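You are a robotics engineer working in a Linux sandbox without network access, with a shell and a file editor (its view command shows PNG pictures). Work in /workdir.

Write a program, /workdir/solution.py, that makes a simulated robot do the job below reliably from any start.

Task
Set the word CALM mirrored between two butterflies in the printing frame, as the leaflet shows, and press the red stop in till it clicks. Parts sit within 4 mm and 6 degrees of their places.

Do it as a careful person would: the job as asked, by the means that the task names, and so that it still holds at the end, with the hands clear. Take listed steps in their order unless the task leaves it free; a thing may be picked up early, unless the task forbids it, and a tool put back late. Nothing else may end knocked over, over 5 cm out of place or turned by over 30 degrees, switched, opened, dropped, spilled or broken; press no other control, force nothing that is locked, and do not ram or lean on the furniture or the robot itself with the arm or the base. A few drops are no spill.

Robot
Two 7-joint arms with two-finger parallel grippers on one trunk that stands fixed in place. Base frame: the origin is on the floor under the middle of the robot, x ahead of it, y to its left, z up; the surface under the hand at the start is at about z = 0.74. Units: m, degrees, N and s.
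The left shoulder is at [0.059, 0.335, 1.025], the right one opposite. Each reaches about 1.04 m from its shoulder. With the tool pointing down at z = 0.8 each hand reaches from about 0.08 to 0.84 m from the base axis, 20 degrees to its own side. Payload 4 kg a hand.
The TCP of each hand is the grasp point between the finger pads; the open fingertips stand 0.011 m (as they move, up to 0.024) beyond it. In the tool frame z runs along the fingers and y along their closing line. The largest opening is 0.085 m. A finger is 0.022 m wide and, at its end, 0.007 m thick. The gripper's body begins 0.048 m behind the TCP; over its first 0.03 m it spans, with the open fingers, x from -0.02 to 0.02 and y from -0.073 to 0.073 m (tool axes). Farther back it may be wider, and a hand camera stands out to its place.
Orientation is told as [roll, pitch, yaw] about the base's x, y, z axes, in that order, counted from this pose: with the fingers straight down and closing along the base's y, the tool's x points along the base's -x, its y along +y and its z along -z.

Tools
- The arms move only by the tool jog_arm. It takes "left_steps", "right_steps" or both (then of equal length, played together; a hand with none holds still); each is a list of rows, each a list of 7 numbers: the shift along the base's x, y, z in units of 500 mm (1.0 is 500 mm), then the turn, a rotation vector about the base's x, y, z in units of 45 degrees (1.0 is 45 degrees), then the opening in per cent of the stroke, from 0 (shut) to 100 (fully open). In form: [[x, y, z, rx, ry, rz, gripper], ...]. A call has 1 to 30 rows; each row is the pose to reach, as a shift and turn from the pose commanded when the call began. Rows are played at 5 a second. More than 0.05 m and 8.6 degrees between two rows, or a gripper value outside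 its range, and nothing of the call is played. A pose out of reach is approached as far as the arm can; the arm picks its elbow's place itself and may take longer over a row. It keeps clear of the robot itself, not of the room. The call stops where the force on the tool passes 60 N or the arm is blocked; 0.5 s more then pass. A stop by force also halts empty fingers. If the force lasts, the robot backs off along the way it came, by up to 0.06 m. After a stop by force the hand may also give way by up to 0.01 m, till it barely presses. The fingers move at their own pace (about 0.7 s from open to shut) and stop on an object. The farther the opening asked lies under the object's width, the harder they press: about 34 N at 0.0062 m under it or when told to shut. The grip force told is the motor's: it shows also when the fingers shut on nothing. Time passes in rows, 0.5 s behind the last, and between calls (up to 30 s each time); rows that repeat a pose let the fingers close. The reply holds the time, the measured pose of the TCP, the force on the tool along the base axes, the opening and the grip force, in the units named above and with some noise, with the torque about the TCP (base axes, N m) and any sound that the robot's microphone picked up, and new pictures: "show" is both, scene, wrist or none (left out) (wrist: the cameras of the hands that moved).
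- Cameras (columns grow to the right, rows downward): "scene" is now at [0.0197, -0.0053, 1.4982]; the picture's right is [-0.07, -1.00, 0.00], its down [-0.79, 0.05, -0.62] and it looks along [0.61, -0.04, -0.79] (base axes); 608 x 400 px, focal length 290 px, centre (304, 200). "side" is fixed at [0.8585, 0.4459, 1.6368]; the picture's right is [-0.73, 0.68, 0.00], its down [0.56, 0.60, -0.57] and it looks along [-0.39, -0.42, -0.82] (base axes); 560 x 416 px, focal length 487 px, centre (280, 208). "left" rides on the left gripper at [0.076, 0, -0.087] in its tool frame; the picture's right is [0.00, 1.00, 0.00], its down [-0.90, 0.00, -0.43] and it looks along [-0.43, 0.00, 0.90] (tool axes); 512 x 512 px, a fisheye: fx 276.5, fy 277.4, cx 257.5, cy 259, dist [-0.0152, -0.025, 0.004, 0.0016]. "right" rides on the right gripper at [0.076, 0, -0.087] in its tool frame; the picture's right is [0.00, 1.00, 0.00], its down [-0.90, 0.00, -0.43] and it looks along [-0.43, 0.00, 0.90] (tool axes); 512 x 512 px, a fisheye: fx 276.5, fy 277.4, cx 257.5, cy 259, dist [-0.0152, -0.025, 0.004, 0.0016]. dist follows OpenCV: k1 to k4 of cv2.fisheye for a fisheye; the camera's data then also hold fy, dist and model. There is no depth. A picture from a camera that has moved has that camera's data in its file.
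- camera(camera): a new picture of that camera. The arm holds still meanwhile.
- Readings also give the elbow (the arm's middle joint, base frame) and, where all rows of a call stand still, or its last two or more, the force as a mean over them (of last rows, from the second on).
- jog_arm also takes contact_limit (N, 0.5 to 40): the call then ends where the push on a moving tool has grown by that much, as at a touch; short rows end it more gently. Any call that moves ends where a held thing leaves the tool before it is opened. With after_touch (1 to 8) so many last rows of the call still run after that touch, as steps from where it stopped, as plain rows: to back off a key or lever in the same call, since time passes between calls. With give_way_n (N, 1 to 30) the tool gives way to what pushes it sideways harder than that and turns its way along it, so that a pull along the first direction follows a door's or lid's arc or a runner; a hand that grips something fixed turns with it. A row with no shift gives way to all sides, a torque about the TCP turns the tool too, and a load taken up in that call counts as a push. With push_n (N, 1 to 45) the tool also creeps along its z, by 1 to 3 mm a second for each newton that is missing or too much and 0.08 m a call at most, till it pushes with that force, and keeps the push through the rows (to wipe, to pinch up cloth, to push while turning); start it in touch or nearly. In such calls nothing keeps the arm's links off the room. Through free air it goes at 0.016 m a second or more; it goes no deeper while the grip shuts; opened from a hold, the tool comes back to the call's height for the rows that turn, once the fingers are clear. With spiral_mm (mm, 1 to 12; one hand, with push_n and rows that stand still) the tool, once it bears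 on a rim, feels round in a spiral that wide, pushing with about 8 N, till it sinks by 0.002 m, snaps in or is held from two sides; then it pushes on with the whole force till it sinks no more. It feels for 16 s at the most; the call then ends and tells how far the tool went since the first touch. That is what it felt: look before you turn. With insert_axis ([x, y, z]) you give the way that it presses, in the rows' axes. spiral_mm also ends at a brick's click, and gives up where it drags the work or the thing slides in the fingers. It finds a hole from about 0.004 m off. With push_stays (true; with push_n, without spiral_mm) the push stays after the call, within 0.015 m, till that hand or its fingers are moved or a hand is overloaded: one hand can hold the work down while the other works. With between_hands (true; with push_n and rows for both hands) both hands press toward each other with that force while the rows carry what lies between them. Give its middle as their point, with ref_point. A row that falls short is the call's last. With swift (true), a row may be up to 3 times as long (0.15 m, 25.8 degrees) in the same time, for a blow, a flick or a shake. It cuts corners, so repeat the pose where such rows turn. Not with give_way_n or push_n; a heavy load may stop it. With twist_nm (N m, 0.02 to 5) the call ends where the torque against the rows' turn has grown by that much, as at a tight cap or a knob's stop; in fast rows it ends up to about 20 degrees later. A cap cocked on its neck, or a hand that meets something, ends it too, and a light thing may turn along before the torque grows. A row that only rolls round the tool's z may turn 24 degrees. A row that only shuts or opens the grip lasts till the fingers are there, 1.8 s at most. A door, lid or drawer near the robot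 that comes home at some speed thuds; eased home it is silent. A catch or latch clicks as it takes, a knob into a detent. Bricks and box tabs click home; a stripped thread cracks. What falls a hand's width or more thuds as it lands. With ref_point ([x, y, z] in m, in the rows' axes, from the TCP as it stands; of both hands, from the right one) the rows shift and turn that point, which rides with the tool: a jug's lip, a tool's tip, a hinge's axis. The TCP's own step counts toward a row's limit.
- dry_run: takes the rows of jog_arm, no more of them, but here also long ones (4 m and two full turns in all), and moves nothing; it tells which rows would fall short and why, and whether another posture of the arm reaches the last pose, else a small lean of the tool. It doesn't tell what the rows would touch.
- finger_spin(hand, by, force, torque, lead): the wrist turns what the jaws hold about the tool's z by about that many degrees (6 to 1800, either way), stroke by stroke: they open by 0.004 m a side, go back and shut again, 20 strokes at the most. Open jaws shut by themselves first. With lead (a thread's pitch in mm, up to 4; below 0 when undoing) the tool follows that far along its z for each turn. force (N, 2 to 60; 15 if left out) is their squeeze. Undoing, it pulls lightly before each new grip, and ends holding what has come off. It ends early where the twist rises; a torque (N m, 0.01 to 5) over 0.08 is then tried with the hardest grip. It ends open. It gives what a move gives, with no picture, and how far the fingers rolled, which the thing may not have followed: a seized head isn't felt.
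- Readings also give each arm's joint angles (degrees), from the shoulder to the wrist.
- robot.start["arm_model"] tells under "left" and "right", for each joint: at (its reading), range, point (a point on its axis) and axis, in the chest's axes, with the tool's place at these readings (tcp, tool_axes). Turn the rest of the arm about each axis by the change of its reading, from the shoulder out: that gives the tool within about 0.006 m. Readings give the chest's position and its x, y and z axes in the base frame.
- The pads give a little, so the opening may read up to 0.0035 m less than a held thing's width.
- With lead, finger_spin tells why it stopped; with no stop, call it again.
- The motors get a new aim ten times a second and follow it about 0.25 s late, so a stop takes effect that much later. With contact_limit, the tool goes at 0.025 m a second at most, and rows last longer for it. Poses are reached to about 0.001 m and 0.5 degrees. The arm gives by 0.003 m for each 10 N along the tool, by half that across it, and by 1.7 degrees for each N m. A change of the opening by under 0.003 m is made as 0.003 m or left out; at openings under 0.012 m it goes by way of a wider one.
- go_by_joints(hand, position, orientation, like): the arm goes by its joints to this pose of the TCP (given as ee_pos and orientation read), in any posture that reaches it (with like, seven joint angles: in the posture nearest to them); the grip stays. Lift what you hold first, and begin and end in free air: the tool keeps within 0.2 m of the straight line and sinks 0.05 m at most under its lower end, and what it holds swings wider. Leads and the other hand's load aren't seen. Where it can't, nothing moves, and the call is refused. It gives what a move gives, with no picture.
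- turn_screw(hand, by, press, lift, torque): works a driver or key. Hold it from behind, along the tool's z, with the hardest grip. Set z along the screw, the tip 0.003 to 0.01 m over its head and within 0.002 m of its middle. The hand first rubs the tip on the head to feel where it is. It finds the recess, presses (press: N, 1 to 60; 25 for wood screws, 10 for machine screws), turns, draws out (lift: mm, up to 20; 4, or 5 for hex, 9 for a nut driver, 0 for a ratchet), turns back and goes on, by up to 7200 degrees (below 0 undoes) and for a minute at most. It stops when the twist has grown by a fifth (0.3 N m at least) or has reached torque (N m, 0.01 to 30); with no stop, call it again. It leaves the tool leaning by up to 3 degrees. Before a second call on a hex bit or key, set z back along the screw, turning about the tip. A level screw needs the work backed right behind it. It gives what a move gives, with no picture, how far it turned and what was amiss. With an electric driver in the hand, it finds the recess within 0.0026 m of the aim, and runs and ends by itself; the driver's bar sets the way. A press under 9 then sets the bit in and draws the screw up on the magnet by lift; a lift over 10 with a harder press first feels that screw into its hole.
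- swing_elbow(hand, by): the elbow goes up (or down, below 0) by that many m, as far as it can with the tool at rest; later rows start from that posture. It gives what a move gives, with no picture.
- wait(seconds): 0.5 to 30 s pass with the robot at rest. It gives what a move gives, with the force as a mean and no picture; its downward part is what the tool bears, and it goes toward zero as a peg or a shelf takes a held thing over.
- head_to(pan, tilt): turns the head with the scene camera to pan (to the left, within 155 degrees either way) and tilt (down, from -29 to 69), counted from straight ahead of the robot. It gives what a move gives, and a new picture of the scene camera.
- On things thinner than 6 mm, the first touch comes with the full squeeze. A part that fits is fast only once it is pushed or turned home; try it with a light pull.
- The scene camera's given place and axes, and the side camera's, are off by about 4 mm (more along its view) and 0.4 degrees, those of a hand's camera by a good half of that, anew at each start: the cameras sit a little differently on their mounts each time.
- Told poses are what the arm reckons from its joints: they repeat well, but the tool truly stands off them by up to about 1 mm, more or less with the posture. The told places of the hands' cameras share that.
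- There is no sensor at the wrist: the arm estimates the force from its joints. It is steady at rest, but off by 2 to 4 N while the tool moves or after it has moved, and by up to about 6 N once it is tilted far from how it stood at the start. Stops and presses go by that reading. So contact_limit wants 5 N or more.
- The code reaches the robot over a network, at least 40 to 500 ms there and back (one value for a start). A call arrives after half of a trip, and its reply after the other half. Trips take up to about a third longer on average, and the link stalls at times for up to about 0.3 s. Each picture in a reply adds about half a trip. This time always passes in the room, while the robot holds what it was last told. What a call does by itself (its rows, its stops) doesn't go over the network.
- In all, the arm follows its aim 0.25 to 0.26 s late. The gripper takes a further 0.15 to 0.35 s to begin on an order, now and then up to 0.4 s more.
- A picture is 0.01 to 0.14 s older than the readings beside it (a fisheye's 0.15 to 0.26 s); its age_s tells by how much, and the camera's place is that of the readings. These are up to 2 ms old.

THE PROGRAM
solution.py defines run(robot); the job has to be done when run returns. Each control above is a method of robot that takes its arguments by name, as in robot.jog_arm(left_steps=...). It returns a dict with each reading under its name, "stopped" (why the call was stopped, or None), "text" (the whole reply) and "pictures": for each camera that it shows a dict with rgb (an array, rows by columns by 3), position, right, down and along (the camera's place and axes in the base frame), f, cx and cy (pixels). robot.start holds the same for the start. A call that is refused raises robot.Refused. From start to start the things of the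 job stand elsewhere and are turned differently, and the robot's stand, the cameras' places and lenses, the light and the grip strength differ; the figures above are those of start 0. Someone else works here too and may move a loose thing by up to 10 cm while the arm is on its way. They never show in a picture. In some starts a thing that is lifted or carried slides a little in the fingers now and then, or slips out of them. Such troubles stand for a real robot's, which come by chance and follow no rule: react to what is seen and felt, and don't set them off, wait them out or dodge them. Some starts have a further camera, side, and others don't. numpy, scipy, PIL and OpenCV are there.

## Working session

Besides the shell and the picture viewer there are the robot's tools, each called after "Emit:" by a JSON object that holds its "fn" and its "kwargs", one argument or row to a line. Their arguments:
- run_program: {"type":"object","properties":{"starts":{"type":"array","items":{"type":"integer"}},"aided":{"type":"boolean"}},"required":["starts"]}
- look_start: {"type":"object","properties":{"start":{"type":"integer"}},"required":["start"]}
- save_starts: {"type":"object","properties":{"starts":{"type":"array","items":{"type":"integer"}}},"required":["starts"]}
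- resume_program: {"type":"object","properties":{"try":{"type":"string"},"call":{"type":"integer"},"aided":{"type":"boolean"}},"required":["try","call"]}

Start 0 reads:
time: 0.0
left_ee_pos: [0.5097, 0.1874, 1.0125]
left_orientation: [0.0, 0.0, 0.0]
left_ft_force: [0.0, 0.0, 0.0]
left_ft_torque: [0.0, 0.0, 0.0]
left_finger_gap: 0.0853
left_grip_force: 0.1
left_joint angles: [-8.5, 29.7, -42.5, 81.3, 20.2, 76.7, 145.2]
left_elbow: [0.262, 0.3669, 1.3919]
right_ee_pos: [0.49, -0.2371, 0.9887]
right_orientation: [-0.1, -0.1, 0.0]
right_ft_force: [0.0, 0.0, 0.0]
right_ft_torque: [0.0, 0.0, 0.0]
right_finger_gap: 0.0853
right_grip_force: 0.1
right_joint angles: [-24.2, 31.6, -57.6, 90.4, 27.7, 73.2, 142.3]
right_elbow: [0.254, -0.426, 1.3861]
chest position: [0.0001, -0.0001, 1.0248]
chest axes: [[1.0, 0.0004, 0.0], [-0.0004, 1.0, 0.0], [0.0, 0.0, 1.0]]
head pan, tilt: [-4.0, 52.0]
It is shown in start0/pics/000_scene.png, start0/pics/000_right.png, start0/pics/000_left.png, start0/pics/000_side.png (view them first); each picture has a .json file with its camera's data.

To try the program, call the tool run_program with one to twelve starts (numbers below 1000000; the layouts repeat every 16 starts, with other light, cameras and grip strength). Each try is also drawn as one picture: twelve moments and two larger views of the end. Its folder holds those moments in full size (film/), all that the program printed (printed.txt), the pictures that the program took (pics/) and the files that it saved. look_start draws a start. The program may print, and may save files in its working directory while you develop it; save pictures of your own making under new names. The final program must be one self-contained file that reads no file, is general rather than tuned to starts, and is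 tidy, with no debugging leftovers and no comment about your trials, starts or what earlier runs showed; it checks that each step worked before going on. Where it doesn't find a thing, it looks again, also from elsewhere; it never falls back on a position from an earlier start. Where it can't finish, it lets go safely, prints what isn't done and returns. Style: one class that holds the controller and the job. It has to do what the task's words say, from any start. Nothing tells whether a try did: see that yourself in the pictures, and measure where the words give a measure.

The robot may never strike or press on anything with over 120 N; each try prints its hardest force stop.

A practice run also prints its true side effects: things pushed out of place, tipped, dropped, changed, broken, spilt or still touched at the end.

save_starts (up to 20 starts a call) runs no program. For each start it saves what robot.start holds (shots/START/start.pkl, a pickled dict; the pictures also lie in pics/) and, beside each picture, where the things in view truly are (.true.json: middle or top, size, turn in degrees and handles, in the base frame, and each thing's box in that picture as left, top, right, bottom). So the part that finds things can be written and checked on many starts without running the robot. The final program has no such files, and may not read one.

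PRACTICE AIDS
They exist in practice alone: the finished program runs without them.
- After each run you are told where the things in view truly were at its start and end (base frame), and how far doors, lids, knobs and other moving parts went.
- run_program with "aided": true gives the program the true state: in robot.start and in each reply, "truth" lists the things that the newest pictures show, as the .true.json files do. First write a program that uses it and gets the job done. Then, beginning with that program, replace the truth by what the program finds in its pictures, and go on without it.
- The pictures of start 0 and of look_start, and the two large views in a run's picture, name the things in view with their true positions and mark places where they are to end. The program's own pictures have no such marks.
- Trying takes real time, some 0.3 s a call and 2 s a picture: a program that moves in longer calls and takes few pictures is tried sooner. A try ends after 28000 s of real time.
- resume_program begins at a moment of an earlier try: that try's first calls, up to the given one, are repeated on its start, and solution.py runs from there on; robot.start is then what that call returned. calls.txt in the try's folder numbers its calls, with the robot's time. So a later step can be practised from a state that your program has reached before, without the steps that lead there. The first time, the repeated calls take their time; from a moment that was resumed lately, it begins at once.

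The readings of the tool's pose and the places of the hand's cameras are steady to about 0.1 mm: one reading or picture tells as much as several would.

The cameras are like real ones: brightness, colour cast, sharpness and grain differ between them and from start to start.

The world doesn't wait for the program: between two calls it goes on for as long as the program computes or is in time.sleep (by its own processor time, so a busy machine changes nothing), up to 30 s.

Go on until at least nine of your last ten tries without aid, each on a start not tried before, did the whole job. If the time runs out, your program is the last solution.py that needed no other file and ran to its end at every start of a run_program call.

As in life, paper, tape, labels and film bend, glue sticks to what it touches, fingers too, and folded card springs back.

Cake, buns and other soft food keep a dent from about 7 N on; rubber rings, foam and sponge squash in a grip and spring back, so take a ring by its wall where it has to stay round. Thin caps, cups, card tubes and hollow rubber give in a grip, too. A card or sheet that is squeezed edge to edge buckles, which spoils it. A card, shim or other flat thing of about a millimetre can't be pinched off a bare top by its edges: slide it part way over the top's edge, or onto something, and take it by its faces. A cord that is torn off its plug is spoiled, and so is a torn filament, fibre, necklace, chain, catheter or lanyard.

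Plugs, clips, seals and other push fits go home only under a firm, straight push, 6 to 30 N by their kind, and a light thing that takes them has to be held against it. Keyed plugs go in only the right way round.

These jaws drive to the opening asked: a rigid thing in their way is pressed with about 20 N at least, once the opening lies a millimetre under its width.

```bash
cd /workdir; ls -laR . | head -50; for f in start0/pics/*.json; do echo $f; cat $f; echo; done; nproc; free -g; python3 -c "import cv2, scipy, numpy; print(cv2.__version__, scipy.__version__, numpy.__version__)"
```

```text
.:
total 16
drwxr-xr-x  4 agent agent 4096 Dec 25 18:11 .
drwxr-xr-x 22 root  root  4096 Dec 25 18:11 ..
drwxr-xr-x  2 agent agent 4096 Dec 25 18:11 pics
drwxr-xr-x  3 agent agent 4096 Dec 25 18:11 start0

./pics:
total 8
drwxr-xr-x 2 agent agent 4096 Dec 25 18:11 .
drwxr-xr-x 4 agent agent 4096 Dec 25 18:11 ..

./start0:
total 12
drwxr-xr-x 3 agent agent 4096 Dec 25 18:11 .
drwxr-xr-x 4 agent agent 4096 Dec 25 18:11 ..
drwxr-xr-x 2 agent agent 4096 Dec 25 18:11 pics

./start0/pics:
total 1468
drwxr-xr-x 2 agent agent   4096 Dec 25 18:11 .
drwxr-xr-x 3 agent agent   4096 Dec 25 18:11 ..
-rw-r--r-- 1 agent agent    271 Jan  1  1970 000_left.json
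-rw-r--r-- 1 agent agent 361898 Jan  1  1970 000_left.png
-rw-r--r-- 1 agent agent    272 Jan  1  1970 000_right.json
-rw-r--r-- 1 agent agent 378763 Jan  1  1970 000_right.png
-rw-r--r-- 1 agent agent    200 Jan  1  1970 000_scene.json
-rw-r--r-- 1 agent agent 340458 Jan  1  1970 000_scene.png
-rw-r--r-- 1 agent agent    196 Jan  1  1970 000_side.json
-rw-r--r-- 1 agent agent 387031 Jan  1  1970 000_side.png
start0/pics/000_left.json
{"position": [0.4336, 0.1878, 1.0996], "right": [-0.0016, 1.0, -0.0007], "down": [0.9025, 0.0017, 0.4306], "along": [0.4306, 0.0001, -0.9025], "f": 276.5, "cx": 257.5, "cy": 259.0, "fy": 277.4, "dist": [-0.0152, -0.025, 0.004, 0.0016], "model": "fisheye", "age_s": 0.193}
start0/pics/000_right.json
{"position": [0.4143, -0.236, 1.0752], "right": [-0.0007, 1.0, -0.0019], "down": [0.9017, 0.0015, 0.4324], "along": [0.4324, -0.0013, -0.9017], "f": 276.5, "cx": 257.5, "cy": 259.0, "fy": 277.4, "dist": [-0.0152, -0.025, 0.004, 0.0016], "model": "fisheye", "age_s": 0.243}
start0/pics/000_scene.json
{"position": [0.0197, -0.0053, 1.4982], "right": [-0.0687, -0.9976, 0.0], "down": [-0.7866, 0.0542, -0.6151], "along": [0.6137, -0.0423, -0.7884], "f": 289.5, "cx": 304.0, "cy": 200.0, "age_s": 0.048}
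start0/pics/000_side.json
{"position": [0.8585, 0.4459, 1.6368], "right": [-0.7325, 0.6808, 0.0], "down": [0.5575, 0.5998, -0.574], "along": [-0.3907, -0.4204, -0.8189], "f": 487.1, "cx": 280.0, "cy": 208.0, "age_s": 0.04}
2
               total        used        free      shared  buff/cache   available
Mem:               3           0           3           0           0           3
Swap:              0           0           0
4.12.0 1.16.1 2.3.5
```

View /workdir/start0/pics/000_scene.png

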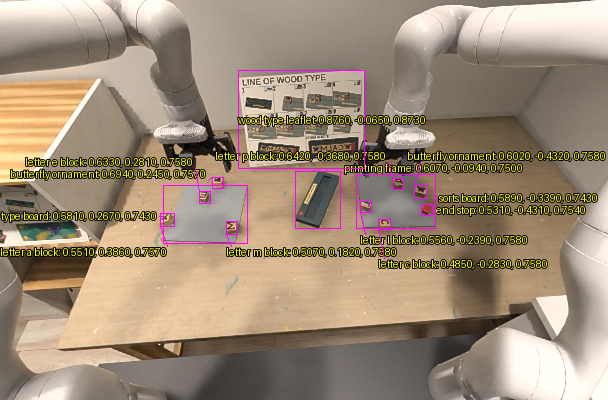

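View /workdir/start0/pics/000_right.png

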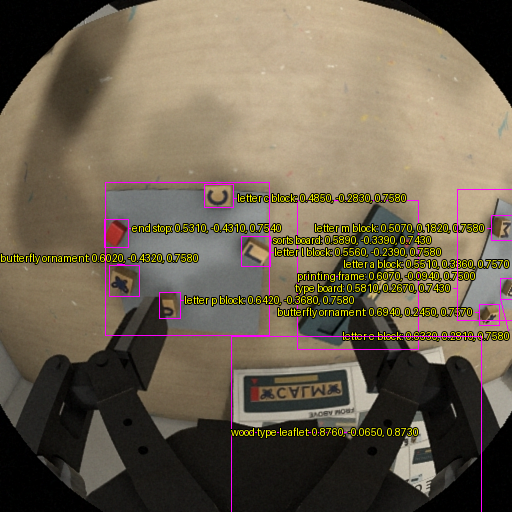

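View /workdir/start0/pics/000_left.png

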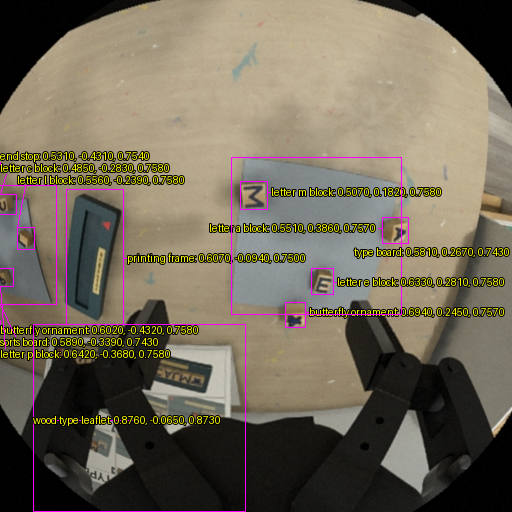

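View /workdir/start0/pics/000_side.png

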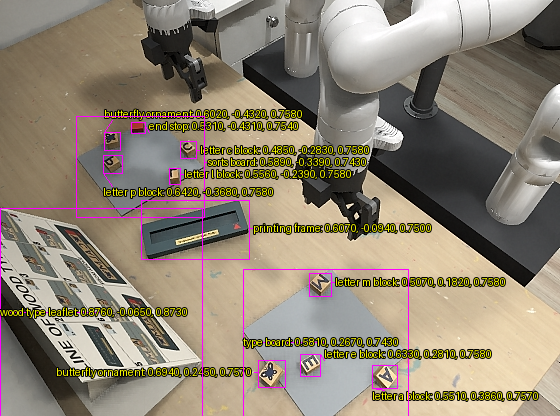

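Emit:
{"fn": "save_starts", "kwargs": {
  "starts": [0,1,2,3,4,5,6,7,8,9,10,11,12,13,14,15]
}}

```text
shots/0: start.pkl, pics/000_scene.true.json, pics/000_right.true.json, pics/000_left.true.json, pics/000_side.true.json
shots/1: start.pkl, pics/000_scene.true.json, pics/000_right.true.json, pics/000_left.true.json, pics/000_side.true.json
shots/2: start.pkl, pics/000_scene.true.json, pics/000_right.true.json, pics/000_left.true.json, pics/000_side.true.json
shots/3: start.pkl, pics/000_scene.true.json, pics/000_right.true.json, pics/000_left.true.json, pics/000_side.true.json
shots/4: start.pkl, pics/000_scene.true.json, pics/000_right.true.json, pics/000_left.true.json, pics/000_side.true.json
shots/5: start.pkl, pics/000_scene.true.json, pics/000_right.true.json, pics/000_left.true.json, pics/000_side.true.json
shots/6: start.pkl, pics/000_scene.true.json, pics/000_right.true.json, pics/000_left.true.json, pics/000_side.true.json
shots/7: start.pkl, pics/000_scene.true.json, pics/000_right.true.json, pics/000_left.true.json, pics/000_side.true.json
shots/8: start.pkl, pics/000_scene.true.json, pics/000_right.true.json, pics/000_left.true.json, pics/000_side.true.json
shots/9: start.pkl, pics/000_scene.true.json, pics/000_right.true.json, pics/000_left.true.json, pics/000_side.true.json
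shots/10: start.pkl, pics/000_scene.true.json, pics/000_right.true.json, pics/000_left.true.json, pics/000_side.true.json
shots/11: start.pkl, pics/000_scene.true.json, pics/000_right.true.json, pics/000_left.true.json, pics/000_side.true.json
shots/12: start.pkl, pics/000_scene.true.json, pics/000_right.true.json, pics/000_left.true.json, pics/000_side.true.json
shots/13: start.pkl, pics/000_scene.true.json, pics/000_right.true.json, pics/000_left.true.json, pics/000_side.true.json
shots/14: start.pkl, pics/000_scene.true.json, pics/000_right.true.json, pics/000_left.true.json, pics/000_side.true.json
shots/15: start.pkl, pics/000_scene.true.json, pics/000_right.true.json, pics/000_left.true.json, pics/000_side.true.json
```

```bash
cd /workdir; ls -R shots | head -40; cat shots/0/pics/*scene.true.json
```

```text
shots:
0
1
10
11
12
13
14
15
2
3
4
5
6
7
8
9

shots/0:
pics
start.pkl

shots/0/pics:
000_left.json
000_left.png
000_left.true.json
000_right.json
000_right.png
000_right.true.json
000_scene.json
000_scene.png
000_scene.true.json
000_side.json
000_side.png
000_side.true.json

shots/1:
pics
start.pkl

{"time_s": 0.0, "things": [{"name": "printing frame", "centre": [0.607, -0.094, 0.75], "size": [0.218, 0.08, 0.02], "yaw": 155.0, "tilt": 0, "foot_top_z": [0.74, 0.76], "box": [295, 171, 340, 228]}, {"name": "butterfly ornament", "centre": [0.694, 0.245, 0.757], "size": [0.034, 0.03, 0.023], "yaw": -172.0, "tilt": 18, "foot_top_z": [0.74, 0.774], "box": [212, 177, 223, 188]}, {"name": "letter m block", "centre": [0.507, 0.182, 0.758], "size": [0.031, 0.03, 0.023], "yaw": 4.0, "tilt": 0, "foot_top_z": [0.746, 0.769], "box": [226, 221, 237, 234]}, {"name": "letter l block", "centre": [0.556, -0.239, 0.758], "size": [0.02, 0.03, 0.023], "yaw": -32.0, "tilt": 0, "foot_top_z":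 [0.746, 0.769], "box": [360, 201, 371, 212]}, {"name": "letter a block", "centre": [0.551, 0.386, 0.757], "size": [0.027, 0.03, 0.023], "yaw": 3.0, "tilt": 22, "foot_top_z": [0.739, 0.774], "box": [160, 213, 174, 226]}, {"name": "letter c block", "centre": [0.485, -0.283, 0.758], "size": [0.024, 0.03, 0.023], "yaw": -1.0, "tilt": 0, "foot_top_z": [0.746, 0.769], "box": [378, 219, 390, 229]}, {"name": "butterfly ornament", "centre": [0.602, -0.432, 0.758], "size": [0.034, 0.03, 0.023], "yaw": -114.0, "tilt": 0, "foot_top_z": [0.746, 0.769], "box": [414, 185, 427, 198]}, {"name": "end stop", "centre": [0.531, -0.431, 0.754], "size": [0.016, 0.03, 0.023], "yaw": 57.0, "tilt": 90, "foot_top_z": [0.746, 0.762], "box": [421, 204, 432, 215]}, {"name": "sorts board", "centre": [0.589, -0.339, 0.743], "size": [0.22, 0.22, 0.006], "yaw": -93.0, "tilt": 0, "foot_top_z": [0.74, 0.746], "box": [356, 174, 435, 228]}, {"name": "type board", "centre": [0.581, 0.267, 0.743], "size": [0.22, 0.22, 0.006], "yaw": -96.0, "tilt": 0, "foot_top_z": [0.74, 0.746], "box": [163, 185, 247, 243]}, {"name": "letter e block", "centre": [0.633, 0.281, 0.758], "size": [0.022, 0.03, 0.023], "yaw": -101.0, "tilt": 0, "foot_top_z": [0.746, 0.769], "box": [199, 191, 210, 203]}, {"name": "letter p block", "centre": [0.642, -0.368, 0.758], "size": [0.026, 0.03, 0.023], "yaw": -89.0, "tilt": 0, "foot_top_z": [0.746, 0.769], "box": [392, 178, 403, 189]}, {"name": "wood type leaflet", "centre": [0.876, -0.065, 0.873], "size": [0.42, 0.193, 0.265], "yaw": -87.0, "tilt": 0, "foot_top_z": [0.74, 1.005], "box": [238, 70, 364, 168]}]}
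```

```bash
cd /workdir; cat > dump.py <<'E'
import json,glob,pickle
for s in range(16):
    th={}
    for f in glob.glob(f'shots/{s}/pics/*.true.json'):
        for t in json.load(open(f))['things']:
            th[(t['name'],tuple(t['centre']))]=t
    print('START',s)
    for k in sorted(th):
        t=th[k]; print('  ',{a:b for a,b in t.items() if a!='box'}.values())
E
python3 dump.py | sed 's/dict_values//'; python3 -c "
import pickle
d=pickle.load(open('shots/0/start.pkl','rb'))
for k,v in d.items():
    if k!='pictures': print(k,repr(v))
print({k:list(v) for k,v in d['pictures'].items()})
"
```

```text
START 0
   (['butterfly ornament', [0.602, -0.432, 0.758], [0.034, 0.03, 0.023], -114.0, 0, [0.746, 0.769]])
   (['butterfly ornament', [0.694, 0.245, 0.757], [0.034, 0.03, 0.023], -172.0, 18, [0.74, 0.774]])
   (['end stop', [0.531, -0.431, 0.754], [0.016, 0.03, 0.023], 57.0, 90, [0.746, 0.762]])
   (['letter a block', [0.551, 0.386, 0.757], [0.027, 0.03, 0.023], 3.0, 22, [0.739, 0.774]])
   (['letter c block', [0.485, -0.283, 0.758], [0.024, 0.03, 0.023], -1.0, 0, [0.746, 0.769]])
   (['letter e block', [0.633, 0.281, 0.758], [0.022, 0.03, 0.023], -101.0, 0, [0.746, 0.769]])
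   (['letter l block', [0.556, -0.239, 0.758], [0.02, 0.03, 0.023], -32.0, 0, [0.746, 0.769]])
   (['letter m block', [0.507, 0.182, 0.758], [0.031, 0.03, 0.023], 4.0, 0, [0.746, 0.769]])
   (['letter p block', [0.642, -0.368, 0.758], [0.026, 0.03, 0.023], -89.0, 0, [0.746, 0.769]])
   (['printing frame', [0.607, -0.094, 0.75], [0.218, 0.08, 0.02], 155.0, 0, [0.74, 0.76]])
   (['sorts board', [0.589, -0.339, 0.743], [0.22, 0.22, 0.006], -93.0, 0, [0.74, 0.746]])
   (['type board', [0.581, 0.267, 0.743], [0.22, 0.22, 0.006], -96.0, 0, [0.74, 0.746]])
   (['wood type leaflet', [0.876, -0.065, 0.873], [0.42, 0.193, 0.265], -87.0, 0, [0.74, 1.005]])
START 1
   (['butterfly ornament', [0.522, -0.453, 0.756], [0.034, 0.03, 0.023], 79.0, 18, [0.74, 0.773]])
   (['butterfly ornament', [0.755, 0.245, 0.752], [0.034, 0.03, 0.023], 83.0, 0, [0.74, 0.763]])
   (['end stop', [0.652, -0.47, 0.754], [0.016, 0.03, 0.023], -97.0, 90, [0.746, 0.762]])
   (['letter a block', [0.522, 0.247, 0.758], [0.027, 0.03, 0.023], 100.0, 0, [0.746, 0.769]])
   (['letter c block', [0.748, -0.368, 0.756], [0.024, 0.03, 0.023], 136.0, 16, [0.74, 0.772]])
   (['letter e block', [0.665, 0.215, 0.758], [0.022, 0.03, 0.023], -100.0, 0, [0.746, 0.769]])
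   (['letter l block', [0.573, -0.4, 0.758], [0.02, 0.03, 0.023], 117.0, 0, [0.746, 0.769]])
   (['letter m block', [0.6, 0.344, 0.752], [0.031, 0.03, 0.023], 155.0, 0, [0.74, 0.763]])
   (['printing frame', [0.674, -0.058, 0.75], [0.218, 0.08, 0.02], 131.0, 0, [0.74, 0.76]])
   (['sorts board', [0.63, -0.354, 0.743], [0.22, 0.22, 0.006], -101.0, 0, [0.74, 0.746]])
   (['type board', [0.613, 0.2, 0.743], [0.22, 0.22, 0.006], -95.0, 0, [0.74, 0.746]])
START 2
   (['butterfly ornament', [0.602, 0.159, 0.758], [0.034, 0.03, 0.023], -146.0, 0, [0.746, 0.769]])
   (['butterfly ornament', [0.712, -0.365, 0.752], [0.034, 0.03, 0.023], 87.0, 0, [0.74, 0.763]])
   (['end stop', [0.548, -0.489, 0.754], [0.016, 0.03, 0.023], -69.0, 90, [0.746, 0.762]])
   (['letter a block', [0.495, 0.138, 0.758], [0.027, 0.03, 0.023], -99.0, 0, [0.746, 0.769]])
   (['letter c block', [0.501, -0.329, 0.758], [0.024, 0.03, 0.023], 46.0, 0, [0.746, 0.769]])
   (['letter e block', [0.628, 0.199, 0.758], [0.022, 0.03, 0.023], -121.0, 0, [0.746, 0.769]])
   (['letter l block', [0.478, -0.446, 0.758], [0.02, 0.03, 0.023], 100.0, 0, [0.746, 0.769]])
   (['letter m block', [0.635, 0.253, 0.758], [0.031, 0.03, 0.023], -118.0, 0, [0.746, 0.769]])
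   (['letter p block', [0.622, -0.457, 0.758], [0.026, 0.03, 0.023], -90.0, 0, [0.746, 0.769]])
   (['printing frame', [0.602, -0.124, 0.75], [0.218, 0.08, 0.02], -10.0, 0, [0.74, 0.76]])
   (['sorts board', [0.569, -0.428, 0.743], [0.22, 0.22, 0.006], -94.0, 0, [0.74, 0.746]])
   (['type board', [0.574, 0.203, 0.743], [0.22, 0.22, 0.006], -116.0, 0, [0.74, 0.746]])
START 3
   (['butterfly ornament', [0.583, -0.253, 0.758], [0.034, 0.03, 0.023], 12.0, 0, [0.746, 0.769]])
   (['butterfly ornament', [0.619, 0.201, 0.758], [0.034, 0.03, 0.023], 56.0, 0, [0.746, 0.769]])
   (['end stop', [0.631, -0.44, 0.757], [0.016, 0.03, 0.023], -89.0, 0, [0.746, 0.769]])
   (['letter a block', [0.712, 0.166, 0.758], [0.027, 0.03, 0.023], 103.0, 0, [0.746, 0.769]])
   (['letter c block', [0.59, -0.379, 0.758], [0.024, 0.03, 0.023], -34.0, 0, [0.746, 0.769]])
   (['letter e block', [0.748, 0.265, 0.758], [0.022, 0.03, 0.023], -100.0, 0, [0.746, 0.769]])
   (['letter l block', [0.76, -0.27, 0.758], [0.02, 0.03, 0.023], 166.0, 0, [0.746, 0.769]])
   (['letter m block', [0.652, 0.359, 0.758], [0.031, 0.03, 0.023], -103.0, 0, [0.746, 0.769]])
   (['letter p block', [0.735, -0.382, 0.758], [0.026, 0.03, 0.023], -85.0, 0, [0.746, 0.769]])
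   (['printing frame', [0.657, 0.018, 0.75], [0.218, 0.08, 0.02], -2.0, 0, [0.74, 0.76]])
   (['sorts board', [0.679, -0.358, 0.743], [0.22, 0.22, 0.006], -89.0, 0, [0.74, 0.746]])
   (['type board', [0.697, 0.25, 0.743], [0.22, 0.22, 0.006], -95.0, 0, [0.74, 0.746]])
START 4
   (['butterfly ornament', [0.678, -0.379, 0.758], [0.034, 0.03, 0.023], 91.0, 0, [0.746, 0.769]])
   (['butterfly ornament', [0.796, 0.197, 0.756], [0.034, 0.03, 0.023], -97.0, 19, [0.74, 0.772]])
   (['end stop', [0.623, -0.347, 0.754], [0.016, 0.03, 0.023], -121.0, 90, [0.746, 0.762]])
   (['letter a block', [0.58, 0.319, 0.756], [0.027, 0.03, 0.023], -100.0, 20, [0.74, 0.772]])
   (['letter c block', [0.573, -0.221, 0.755], [0.024, 0.03, 0.023], 126.0, 14, [0.74, 0.771]])
   (['letter e block', [0.748, 0.307, 0.758], [0.022, 0.03, 0.023], -105.0, 0, [0.746, 0.769]])
   (['letter l block', [0.732, -0.37, 0.758], [0.02, 0.03, 0.023], -59.0, 0, [0.746, 0.769]])
   (['letter m block', [0.657, 0.4, 0.758], [0.031, 0.03, 0.023], -139.0, 0, [0.746, 0.769]])
   (['letter p block', [0.746, -0.299, 0.758], [0.026, 0.03, 0.023], -88.0, 0, [0.746, 0.769]])
   (['printing frame', [0.636, 0.018, 0.75], [0.218, 0.08, 0.02], -171.0, 0, [0.74, 0.76]])
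   (['sorts board', [0.692, -0.272, 0.743], [0.22, 0.22, 0.006], -92.0, 0, [0.74, 0.746]])
   (['type board', [0.695, 0.296, 0.743], [0.22, 0.22, 0.006], -100.0, 0, [0.74, 0.746]])
START 5
   (['butterfly ornament', [0.605, 0.123, 0.758], [0.034, 0.03, 0.023], -84.0, 0, [0.746, 0.769]])
   (['butterfly ornament', [0.627, -0.437, 0.758], [0.034, 0.03, 0.023], -166.0, 0, [0.746, 0.769]])
   (['end stop', [0.653, -0.58, 0.754], [0.016, 0.03, 0.023], -55.0, 90, [0.746, 0.762]])
   (['letter a block', [0.593, 0.202, 0.758], [0.027, 0.03, 0.023], -130.0, 0, [0.746, 0.769]])
   (['letter c block', [0.675, -0.481, 0.758], [0.024, 0.03, 0.023], 8.0, 0, [0.746, 0.769]])
   (['letter e block', [0.72, 0.125, 0.758], [0.022, 0.03, 0.023], -102.0, 0, [0.746, 0.769]])
   (['letter l block', [0.767, -0.526, 0.758], [0.02, 0.03, 0.023], 139.0, 0, [0.746, 0.769]])
   (['letter m block', [0.699, 0.18, 0.758], [0.031, 0.03, 0.023], 156.0, 0, [0.746, 0.769]])
   (['printing frame', [0.705, -0.173, 0.75], [0.218, 0.08, 0.02], 27.0, 0, [0.74, 0.76]])
   (['sorts board', [0.687, -0.458, 0.743], [0.22, 0.22, 0.006], -71.0, 0, [0.74, 0.746]])
   (['type board', [0.667, 0.111, 0.743], [0.22, 0.22, 0.006], -97.0, 0, [0.74, 0.746]])
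START 6
   (['butterfly ornament', [0.683, -0.552, 0.758], [0.034, 0.03, 0.023], 139.0, 0, [0.746, 0.769]])
   (['butterfly ornament', [0.705, 0.022, 0.758], [0.034, 0.03, 0.023], 139.0, 0, [0.746, 0.769]])
   (['end stop', [0.608, -0.563, 0.754], [0.016, 0.03, 0.023], -164.0, 90, [0.746, 0.762]])
   (['letter a block', [0.533, 0.231, 0.758], [0.027, 0.03, 0.023], 179.0, 0, [0.746, 0.769]])
   (['letter c block', [0.575, -0.453, 0.758], [0.024, 0.03, 0.023], -7.0, 0, [0.746, 0.769]])
   (['letter e block', [0.679, 0.136, 0.758], [0.022, 0.03, 0.023], -97.0, 0, [0.746, 0.769]])
   (['letter l block', [0.557, -0.351, 0.756], [0.02, 0.03, 0.023], -12.0, 17, [0.74, 0.772]])
   (['letter m block', [0.591, 0.151, 0.758], [0.031, 0.03, 0.023], -110.0, 0, [0.746, 0.769]])
   (['letter p block', [0.697, -0.495, 0.758], [0.026, 0.03, 0.023], -86.0, 0, [0.746, 0.769]])
   (['printing frame', [0.608, -0.191, 0.75], [0.218, 0.08, 0.02], 133.0, 0, [0.74, 0.76]])
   (['sorts board', [0.642, -0.47, 0.743], [0.22, 0.22, 0.006], -90.0, 0, [0.74, 0.746]])
   (['type board', [0.628, 0.118, 0.743], [0.22, 0.22, 0.006], -92.0, 0, [0.74, 0.746]])
START 7
   (['butterfly ornament', [0.504, -0.414, 0.756], [0.034, 0.03, 0.023], 116.0, 14, [0.74, 0.772]])
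   (['butterfly ornament', [0.601, 0.379, 0.758], [0.034, 0.03, 0.023], 32.0, 0, [0.746, 0.769]])
   (['end stop', [0.605, -0.44, 0.754], [0.016, 0.03, 0.023], -92.0, 90, [0.746, 0.762]])
   (['letter a block', [0.473, 0.2, 0.754], [0.027, 0.03, 0.023], 6.0, 15, [0.74, 0.769]])
   (['letter c block', [0.64, -0.224, 0.758], [0.024, 0.03, 0.023], 111.0, 0, [0.746, 0.769]])
   (['letter e block', [0.639, 0.305, 0.758], [0.022, 0.03, 0.023], -91.0, 0, [0.746, 0.769]])
   (['letter l block', [0.543, -0.337, 0.758], [0.02, 0.03, 0.023], -60.0, 0, [0.746, 0.769]])
   (['letter m block', [0.657, 0.208, 0.758], [0.031, 0.03, 0.023], -108.0, 0, [0.746, 0.769]])
   (['letter p block', [0.674, -0.356, 0.758], [0.026, 0.03, 0.023], -82.0, 0, [0.746, 0.769]])
   (['printing frame', [0.601, -0.011, 0.75], [0.218, 0.08, 0.02], -72.0, 0, [0.74, 0.76]])
   (['sorts board', [0.617, -0.335, 0.743], [0.22, 0.22, 0.006], -86.0, 0, [0.74, 0.746]])
   (['type board', [0.591, 0.281, 0.743], [0.22, 0.22, 0.006], -86.0, 0, [0.74, 0.746]])
START 8
   (['butterfly ornament', [0.679, 0.166, 0.758], [0.034, 0.03, 0.023], -156.0, 0, [0.746, 0.769]])
   (['butterfly ornament', [0.718, -0.312, 0.758], [0.034, 0.03, 0.023], 170.0, 0, [0.746, 0.769]])
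   (['end stop', [0.633, -0.41, 0.754], [0.016, 0.03, 0.023], 22.0, 90, [0.746, 0.762]])
   (['letter a block', [0.638, 0.395, 0.755], [0.027, 0.03, 0.023], 99.0, 17, [0.74, 0.77]])
   (['letter c block', [0.544, -0.308, 0.758], [0.024, 0.03, 0.023], 107.0, 0, [0.746, 0.769]])
   (['letter e block', [0.68, 0.288, 0.758], [0.022, 0.03, 0.023], -99.0, 0, [0.746, 0.769]])
   (['letter l block', [0.524, -0.379, 0.755], [0.02, 0.03, 0.023], 34.0, 16, [0.74, 0.771]])
   (['letter m block', [0.574, 0.39, 0.757], [0.031, 0.03, 0.023], 45.0, 17, [0.74, 0.774]])
   (['printing frame', [0.655, -0.079, 0.75], [0.218, 0.08, 0.02], -136.0, 0, [0.74, 0.76]])
   (['sorts board', [0.644, -0.33, 0.743], [0.22, 0.22, 0.006], -91.0, 0, [0.74, 0.746]])
   (['type board', [0.629, 0.272, 0.743], [0.22, 0.22, 0.006], -94.0, 0, [0.74, 0.746]])
START 9
   (['butterfly ornament', [0.562, 0.22, 0.758], [0.034, 0.03, 0.023], 108.0, 0, [0.746, 0.769]])
   (['butterfly ornament', [0.616, -0.296, 0.758], [0.034, 0.03, 0.023], 57.0, 0, [0.746, 0.769]])
   (['end stop', [0.589, -0.406, 0.757], [0.016, 0.03, 0.023], -79.0, 0, [0.746, 0.769]])
   (['letter a block', [0.657, 0.389, 0.758], [0.027, 0.03, 0.023], -135.0, 0, [0.746, 0.769]])
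   (['letter c block', [0.677, -0.274, 0.758], [0.024, 0.03, 0.023], 11.0, 0, [0.746, 0.769]])
   (['letter e block', [0.686, 0.312, 0.758], [0.022, 0.03, 0.023], -95.0, 0, [0.746, 0.769]])
   (['letter l block', [0.546, -0.358, 0.758], [0.02, 0.03, 0.023], -87.0, 0, [0.746, 0.769]])
   (['letter m block', [0.758, 0.166, 0.752], [0.031, 0.03, 0.023], 25.0, 0, [0.74, 0.763]])
   (['letter p block', [0.681, -0.331, 0.758], [0.026, 0.03, 0.023], -75.0, 0, [0.746, 0.769]])
   (['printing frame', [0.645, 0.011, 0.75], [0.218, 0.08, 0.02], 116.0, 0, [0.74, 0.76]])
   (['sorts board', [0.623, -0.318, 0.743], [0.22, 0.22, 0.006], -79.0, 0, [0.74, 0.746]])
   (['type board', [0.636, 0.292, 0.743], [0.22, 0.22, 0.006], -90.0, 0, [0.74, 0.746]])
   (['wood type leaflet', [0.905, 0.104, 0.873], [0.42, 0.193, 0.265], -91.0, 0, [0.74, 1.005]])
START 10
   (['butterfly ornament', [0.568, -0.271, 0.758], [0.034, 0.03, 0.023], -60.0, 0, [0.746, 0.769]])
   (['butterfly ornament', [0.685, 0.246, 0.758], [0.034, 0.03, 0.023], -90.0, 0, [0.746, 0.769]])
   (['end stop', [0.486, -0.466, 0.754], [0.016, 0.03, 0.023], -97.0, 90, [0.746, 0.762]])
   (['letter a block', [0.468, 0.295, 0.756], [0.027, 0.03, 0.023], -170.0, 20, [0.74, 0.772]])
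   (['letter c block', [0.625, -0.282, 0.758], [0.024, 0.03, 0.023], 173.0, 0, [0.746, 0.769]])
   (['letter e block', [0.636, 0.261, 0.758], [0.022, 0.03, 0.023], -93.0, 0, [0.746, 0.769]])
   (['letter l block', [0.618, -0.47, 0.758], [0.02, 0.03, 0.023], -43.0, 0, [0.746, 0.769]])
   (['letter m block', [0.558, 0.209, 0.758], [0.031, 0.03, 0.023], 87.0, 0, [0.746, 0.769]])
   (['letter p block', [0.626, -0.399, 0.758], [0.026, 0.03, 0.023], -92.0, 0, [0.746, 0.769]])
   (['printing frame', [0.585, -0.086, 0.75], [0.218, 0.08, 0.02], 56.0, 0, [0.74, 0.76]])
   (['sorts board', [0.574, -0.368, 0.743], [0.22, 0.22, 0.006], -96.0, 0, [0.74, 0.746]])
   (['type board', [0.587, 0.24, 0.743], [0.22, 0.22, 0.006], -88.0, 0, [0.74, 0.746]])
START 11
   (['butterfly ornament', [0.587, -0.265, 0.758], [0.034, 0.03, 0.023], -47.0, 0, [0.746, 0.769]])
   (['butterfly ornament', [0.63, 0.266, 0.758], [0.034, 0.03, 0.023], -88.0, 0, [0.746, 0.769]])
   (['end stop', [0.512, -0.406, 0.754], [0.016, 0.03, 0.023], -136.0, 90, [0.746, 0.762]])
   (['letter a block', [0.496, 0.23, 0.758], [0.027, 0.03, 0.023], -159.0, 0, [0.746, 0.769]])
   (['letter c block', [0.559, -0.368, 0.758], [0.024, 0.03, 0.023], 7.0, 0, [0.746, 0.769]])
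   (['letter e block', [0.621, 0.308, 0.758], [0.022, 0.03, 0.023], -91.0, 0, [0.746, 0.769]])
   (['letter l block', [0.669, -0.407, 0.756], [0.02, 0.03, 0.023], -141.0, 17, [0.74, 0.772]])
   (['letter m block', [0.699, 0.191, 0.756], [0.031, 0.03, 0.023], -25.0, 13, [0.74, 0.772]])
   (['letter p block', [0.597, -0.408, 0.758], [0.026, 0.03, 0.023], -115.0, 0, [0.746, 0.769]])
   (['printing frame', [0.604, 0.007, 0.75], [0.218, 0.08, 0.02], 68.0, 0, [0.74, 0.76]])
   (['sorts board', [0.561, -0.36, 0.743], [0.22, 0.22, 0.006], -119.0, 0, [0.74, 0.746]])
   (['type board', [0.573, 0.285, 0.743], [0.22, 0.22, 0.006], -86.0, 0, [0.74, 0.746]])
START 12
   (['butterfly ornament', [0.544, -0.392, 0.755], [0.034, 0.03, 0.023], -161.0, 12, [0.74, 0.771]])
   (['butterfly ornament', [0.678, 0.221, 0.758], [0.034, 0.03, 0.023], 92.0, 0, [0.746, 0.769]])
   (['end stop', [0.625, -0.566, 0.752], [0.016, 0.03, 0.023], -107.0, 69, [0.739, 0.764]])
   (['letter a block', [0.614, 0.041, 0.758], [0.027, 0.03, 0.023], -5.0, 0, [0.746, 0.769]])
   (['letter c block', [0.527, -0.499, 0.752], [0.024, 0.03, 0.023], 173.0, 90, [0.74, 0.764]])
   (['letter e block', [0.681, 0.154, 0.758], [0.022, 0.03, 0.023], -95.0, 0, [0.746, 0.769]])
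   (['letter l block', [0.676, -0.367, 0.758], [0.02, 0.03, 0.023], 141.0, 0, [0.746, 0.769]])
   (['letter m block', [0.63, 0.097, 0.758], [0.031, 0.03, 0.023], -176.0, 0, [0.746, 0.769]])
   (['letter p block', [0.718, -0.472, 0.758], [0.026, 0.03, 0.023], -88.0, 0, [0.746, 0.769]])
   (['printing frame', [0.615, -0.192, 0.75], [0.218, 0.08, 0.02], -143.0, 0, [0.74, 0.76]])
   (['sorts board', [0.664, -0.446, 0.743], [0.22, 0.22, 0.006], -92.0, 0, [0.74, 0.746]])
   (['type board', [0.63, 0.134, 0.743], [0.22, 0.22, 0.006], -90.0, 0, [0.74, 0.746]])
START 13
   (['butterfly ornament', [0.545, -0.217, 0.758], [0.034, 0.03, 0.023], 104.0, 0, [0.746, 0.769]])
   (['butterfly ornament', [0.676, 0.178, 0.758], [0.034, 0.03, 0.023], -114.0, 0, [0.746, 0.769]])
   (['end stop', [0.605, -0.431, 0.751], [0.016, 0.03, 0.023], -116.0, 66, [0.739, 0.763]])
   (['letter a block', [0.614, 0.352, 0.758], [0.027, 0.03, 0.023], 100.0, 0, [0.746, 0.769]])
   (['letter c block', [0.641, -0.354, 0.758], [0.024, 0.03, 0.023], -68.0, 0, [0.746, 0.769]])
   (['letter e block', [0.689, 0.295, 0.758], [0.022, 0.03, 0.023], -90.0, 0, [0.746, 0.769]])
   (['letter l block', [0.551, -0.338, 0.758], [0.02, 0.03, 0.023], -7.0, 0, [0.746, 0.769]])
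   (['letter m block', [0.624, 0.261, 0.758], [0.031, 0.03, 0.023], 53.0, 0, [0.746, 0.769]])
   (['letter p block', [0.694, -0.334, 0.758], [0.026, 0.03, 0.023], -87.0, 0, [0.746, 0.769]])
   (['printing frame', [0.609, -0.038, 0.75], [0.218, 0.08, 0.02], -111.0, 0, [0.74, 0.76]])
   (['sorts board', [0.64, -0.308, 0.743], [0.22, 0.22, 0.006], -91.0, 0, [0.74, 0.746]])
   (['type board', [0.641, 0.271, 0.743], [0.22, 0.22, 0.006], -85.0, 0, [0.74, 0.746]])
   (['wood type leaflet', [0.884, -0.114, 0.873], [0.42, 0.193, 0.265], -94.0, 0, [0.74, 1.005]])
START 14
   (['butterfly ornament', [0.524, -0.358, 0.758], [0.034, 0.03, 0.023], 36.0, 0, [0.746, 0.769]])
   (['butterfly ornament', [0.609, 0.137, 0.758], [0.034, 0.03, 0.023], -160.0, 0, [0.746, 0.769]])
   (['end stop', [0.57, -0.486, 0.751], [0.016, 0.03, 0.023], -89.0, 85, [0.74, 0.763]])
   (['letter a block', [0.59, 0.312, 0.758], [0.027, 0.03, 0.023], -49.0, 0, [0.746, 0.769]])
   (['letter c block', [0.579, -0.228, 0.752], [0.024, 0.03, 0.023], 82.0, 90, [0.74, 0.764]])
   (['letter e block', [0.634, 0.249, 0.758], [0.022, 0.03, 0.023], -102.0, 0, [0.746, 0.769]])
   (['letter l block', [0.634, -0.338, 0.758], [0.02, 0.03, 0.023], 17.0, 0, [0.746, 0.769]])
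   (['letter m block', [0.52, 0.14, 0.758], [0.031, 0.03, 0.023], 81.0, 0, [0.746, 0.769]])
   (['letter p block', [0.63, -0.387, 0.758], [0.026, 0.03, 0.023], -85.0, 0, [0.746, 0.769]])
   (['printing frame', [0.63, -0.07, 0.75], [0.218, 0.08, 0.02], -86.0, 0, [0.74, 0.76]])
   (['sorts board', [0.575, -0.362, 0.743], [0.22, 0.22, 0.006], -89.0, 0, [0.74, 0.746]])
   (['type board', [0.582, 0.236, 0.743], [0.22, 0.22, 0.006], -97.0, 0, [0.74, 0.746]])
   (['wood type leaflet', [0.842, -0.126, 0.873], [0.42, 0.193, 0.265], -89.0, 0, [0.74, 1.005]])
START 15
   (['butterfly ornament', [0.574, -0.326, 0.758], [0.034, 0.03, 0.023], -156.0, 0, [0.746, 0.769]])
   (['butterfly ornament', [0.653, 0.241, 0.758], [0.034, 0.03, 0.023], -37.0, 0, [0.746, 0.769]])
   (['end stop', [0.577, -0.403, 0.748], [0.016, 0.03, 0.023], -19.0, 90, [0.74, 0.756]])
   (['letter a block', [0.749, 0.216, 0.758], [0.027, 0.03, 0.023], -97.0, 0, [0.746, 0.769]])
   (['letter c block', [0.776, -0.217, 0.758], [0.024, 0.03, 0.023], -40.0, 0, [0.746, 0.769]])
   (['letter l block', [0.625, -0.205, 0.758], [0.02, 0.03, 0.023], -133.0, 0, [0.746, 0.769]])
   (['letter m block', [0.747, 0.337, 0.758], [0.031, 0.03, 0.023], 67.0, 0, [0.746, 0.769]])
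   (['letter p block', [0.74, -0.339, 0.758], [0.026, 0.03, 0.023], -101.0, 0, [0.746, 0.769]])
   (['printing frame', [0.708, -0.005, 0.75], [0.218, 0.08, 0.02], -12.0, 0, [0.74, 0.76]])
   (['sorts board', [0.693, -0.301, 0.743], [0.22, 0.22, 0.006], -105.0, 0, [0.74, 0.746]])
   (['type board', [0.666, 0.288, 0.743], [0.22, 0.22, 0.006], -108.0, 0, [0.74, 0.746]])
stopped None
text 'time: 0.0\nleft_ee_pos: [0.5097, 0.1874, 1.0125]\nleft_orientation: [0.0, 0.0, 0.0]\nleft_ft_force: [0.0, 0.0, 0.0]\nleft_ft_torque: [0.0, 0.0, 0.0]\nleft_finger_gap: 0.0853\nleft_grip_force: 0.1\nleft_joint angles: [-8.5, 29.7, -42.5, 81.3, 20.2, 76.7, 145.2]\nleft_elbow: [0.262, 0.3669, 1.3919]\nright_ee_pos: [0.49, -0.2371, 0.9887]\nright_orientation: [-0.1, -0.1, 0.0]\nright_ft_force: [0.0, 0.0, 0.0]\nright_ft_torque: [0.0, 0.0, 0.0]\nright_finger_gap: 0.0853\nright_grip_force: 0.1\nright_joint angles: [-24.2, 31.6, -57.6, 90.4, 27.7, 73.2, 142.3]\nright_elbow: [0.254, -0.426, 1.3861]\nchest position: [0.0001, -0.0001, 1.0248]\nchest axes: [[1.0, 0.0004, 0.0], [-0.0004, 1.0, 0.0], [0.0, 0.0, 1.0]]\nhead pan, tilt: [-4.0, 52.0]'
time 0.0
left_ee_pos [0.5097, 0.1874, 1.0125]
left_orientation [0.0, 0.0, 0.0]
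left_ft_force [0.0, 0.0, 0.0]
left_ft_torque [0.0, 0.0, 0.0]
left_finger_gap 0.0853
left_grip_force 0.1
left_joint angles [-8.5, 29.7, -42.5, 81.3, 20.2, 76.7, 145.2]
left_elbow [0.262, 0.3669, 1.3919]
right_ee_pos [0.49, -0.2371, 0.9887]
right_orientation [-0.1, -0.1, 0.0]
right_ft_force [0.0, 0.0, 0.0]
right_ft_torque [0.0, 0.0, 0.0]
right_finger_gap 0.0853
right_grip_force 0.1
right_joint angles [-24.2, 31.6, -57.6, 90.4, 27.7, 73.2, 142.3]
right_elbow [0.254, -0.426, 1.3861]
chest position [0.0001, -0.0001, 1.0248]
chest axes [[1.0, 0.0004, 0.0], [-0.0004, 1.0, 0.0], [0.0, 0.0, 1.0]]
head pan, tilt [-4.0, 52.0]
arm_model {'left': {'at': [-8.48, 29.74, -42.46, 81.3, 20.17, 76.66, 145.16], 'range': [[-175.0, 175.0], [-126.0, 126.0], [-175.0, 175.0], [2.0, 145.0], [-175.0, 175.0], [-117.0, 117.0], [-175.0, 175.0]], 'point': [[0.06, 0.33, -0.1284], [0.0592, 0.3353, 0.0], [0.1615, 0.357, 0.1827], [0.2617, 0.3672, 0.3675], [0.4252, 0.2462, 0.3216], [0.5098, 0.1872, 0.2972], [0.5098, 0.1872, 0.1297]], 'axis': [[0.0, 0.0, -1.0], [-0.1475, 0.9891, 0.0], [0.4906, 0.0732, 0.8683], [0.4709, 0.8162, -0.3349], [0.799, -0.5555, -0.2304], [0.571, 0.821, 0.0007], [0.0006, 0.0004, -1.0]], 'slides': [False, False, False, False, False, False, False], 'tcp': [0.5099, 0.1872, -0.0123], 'tool_axes': [[-1.0, -0.0004, -0.0006], [-0.0004, 1.0, 0.0004], [0.0006, 0.0004, -1.0]]}, 'right': {'at': [-24.17, 31.62, -57.56, 90.44, 27.66, 73.2, 142.3], 'range': [[-175.0, 175.0], [-126.0, 126.0], [-175.0, 175.0], [2.0, 145.0], [-175.0, 175.0], [-117.0, 117.0], [-175.0, 175.0]], 'point': [[0.06, -0.33, -0.1284], [0.0578, -0.3349, 0.0], [0.1558, -0.3859, 0.1791], [0.2537, -0.4261, 0.3611], [0.409, -0.2992, 0.3039], [0.4893, -0.2372, 0.2734], [0.4895, -0.2372, 0.106]], 'axis': [[0.0, 0.0, 1.0], [0.4095,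 0.9123, 0.0], [-0.4784, 0.2147, -0.8515], [-0.436, 0.7836, 0.4425], [-0.7586, -0.5846, 0.2878], [-0.611, 0.7916, -0.0023], [-0.0024, 0.0011, 1.0]], 'slides': [False, False, False, False, False, False, False], 'tcp': [0.4899, -0.2374, -0.0361], 'tool_axes': [[-1.0, 0.0007, -0.0024], [0.0007, 1.0, -0.0011], [0.0024, -0.0011, -1.0]]}}
{'scene': ['position', 'right', 'down', 'along', 'f', 'cx', 'cy', 'age_s', 'rgb'], 'right': ['position', 'right', 'down', 'along', 'f', 'cx', 'cy', 'fy', 'dist', 'model', 'age_s', 'rgb'], 'left': ['position', 'right', 'down', 'along', 'f', 'cx', 'cy', 'fy', 'dist', 'model', 'age_s', 'rgb'], 'side': ['position', 'right', 'down', 'along', 'f', 'cx', 'cy', 'age_s', 'rgb']}
```

```bash
cd /workdir; mkdir -p v; python3 -c "
import cv2,numpy as np
a=cv2.imread('shots/0/pics/000_scene.png')[60:250,140:460]
cv2.imwrite('v/a.png',cv2.resize(a,None,fx=4,fy=4,interpolation=cv2.INTER_CUBIC))
ims=[cv2.imread(f'shots/{s}/pics/000_scene.png') for s in range(16)]
for k in range(2):
    rows=[np.hstack(ims[k*8+2*i:k*8+2*i+2]) for i in range(4)]
    cv2.imwrite(f'v/m{k}.png',np.vstack(rows))
"
```

```text
(no output)
```

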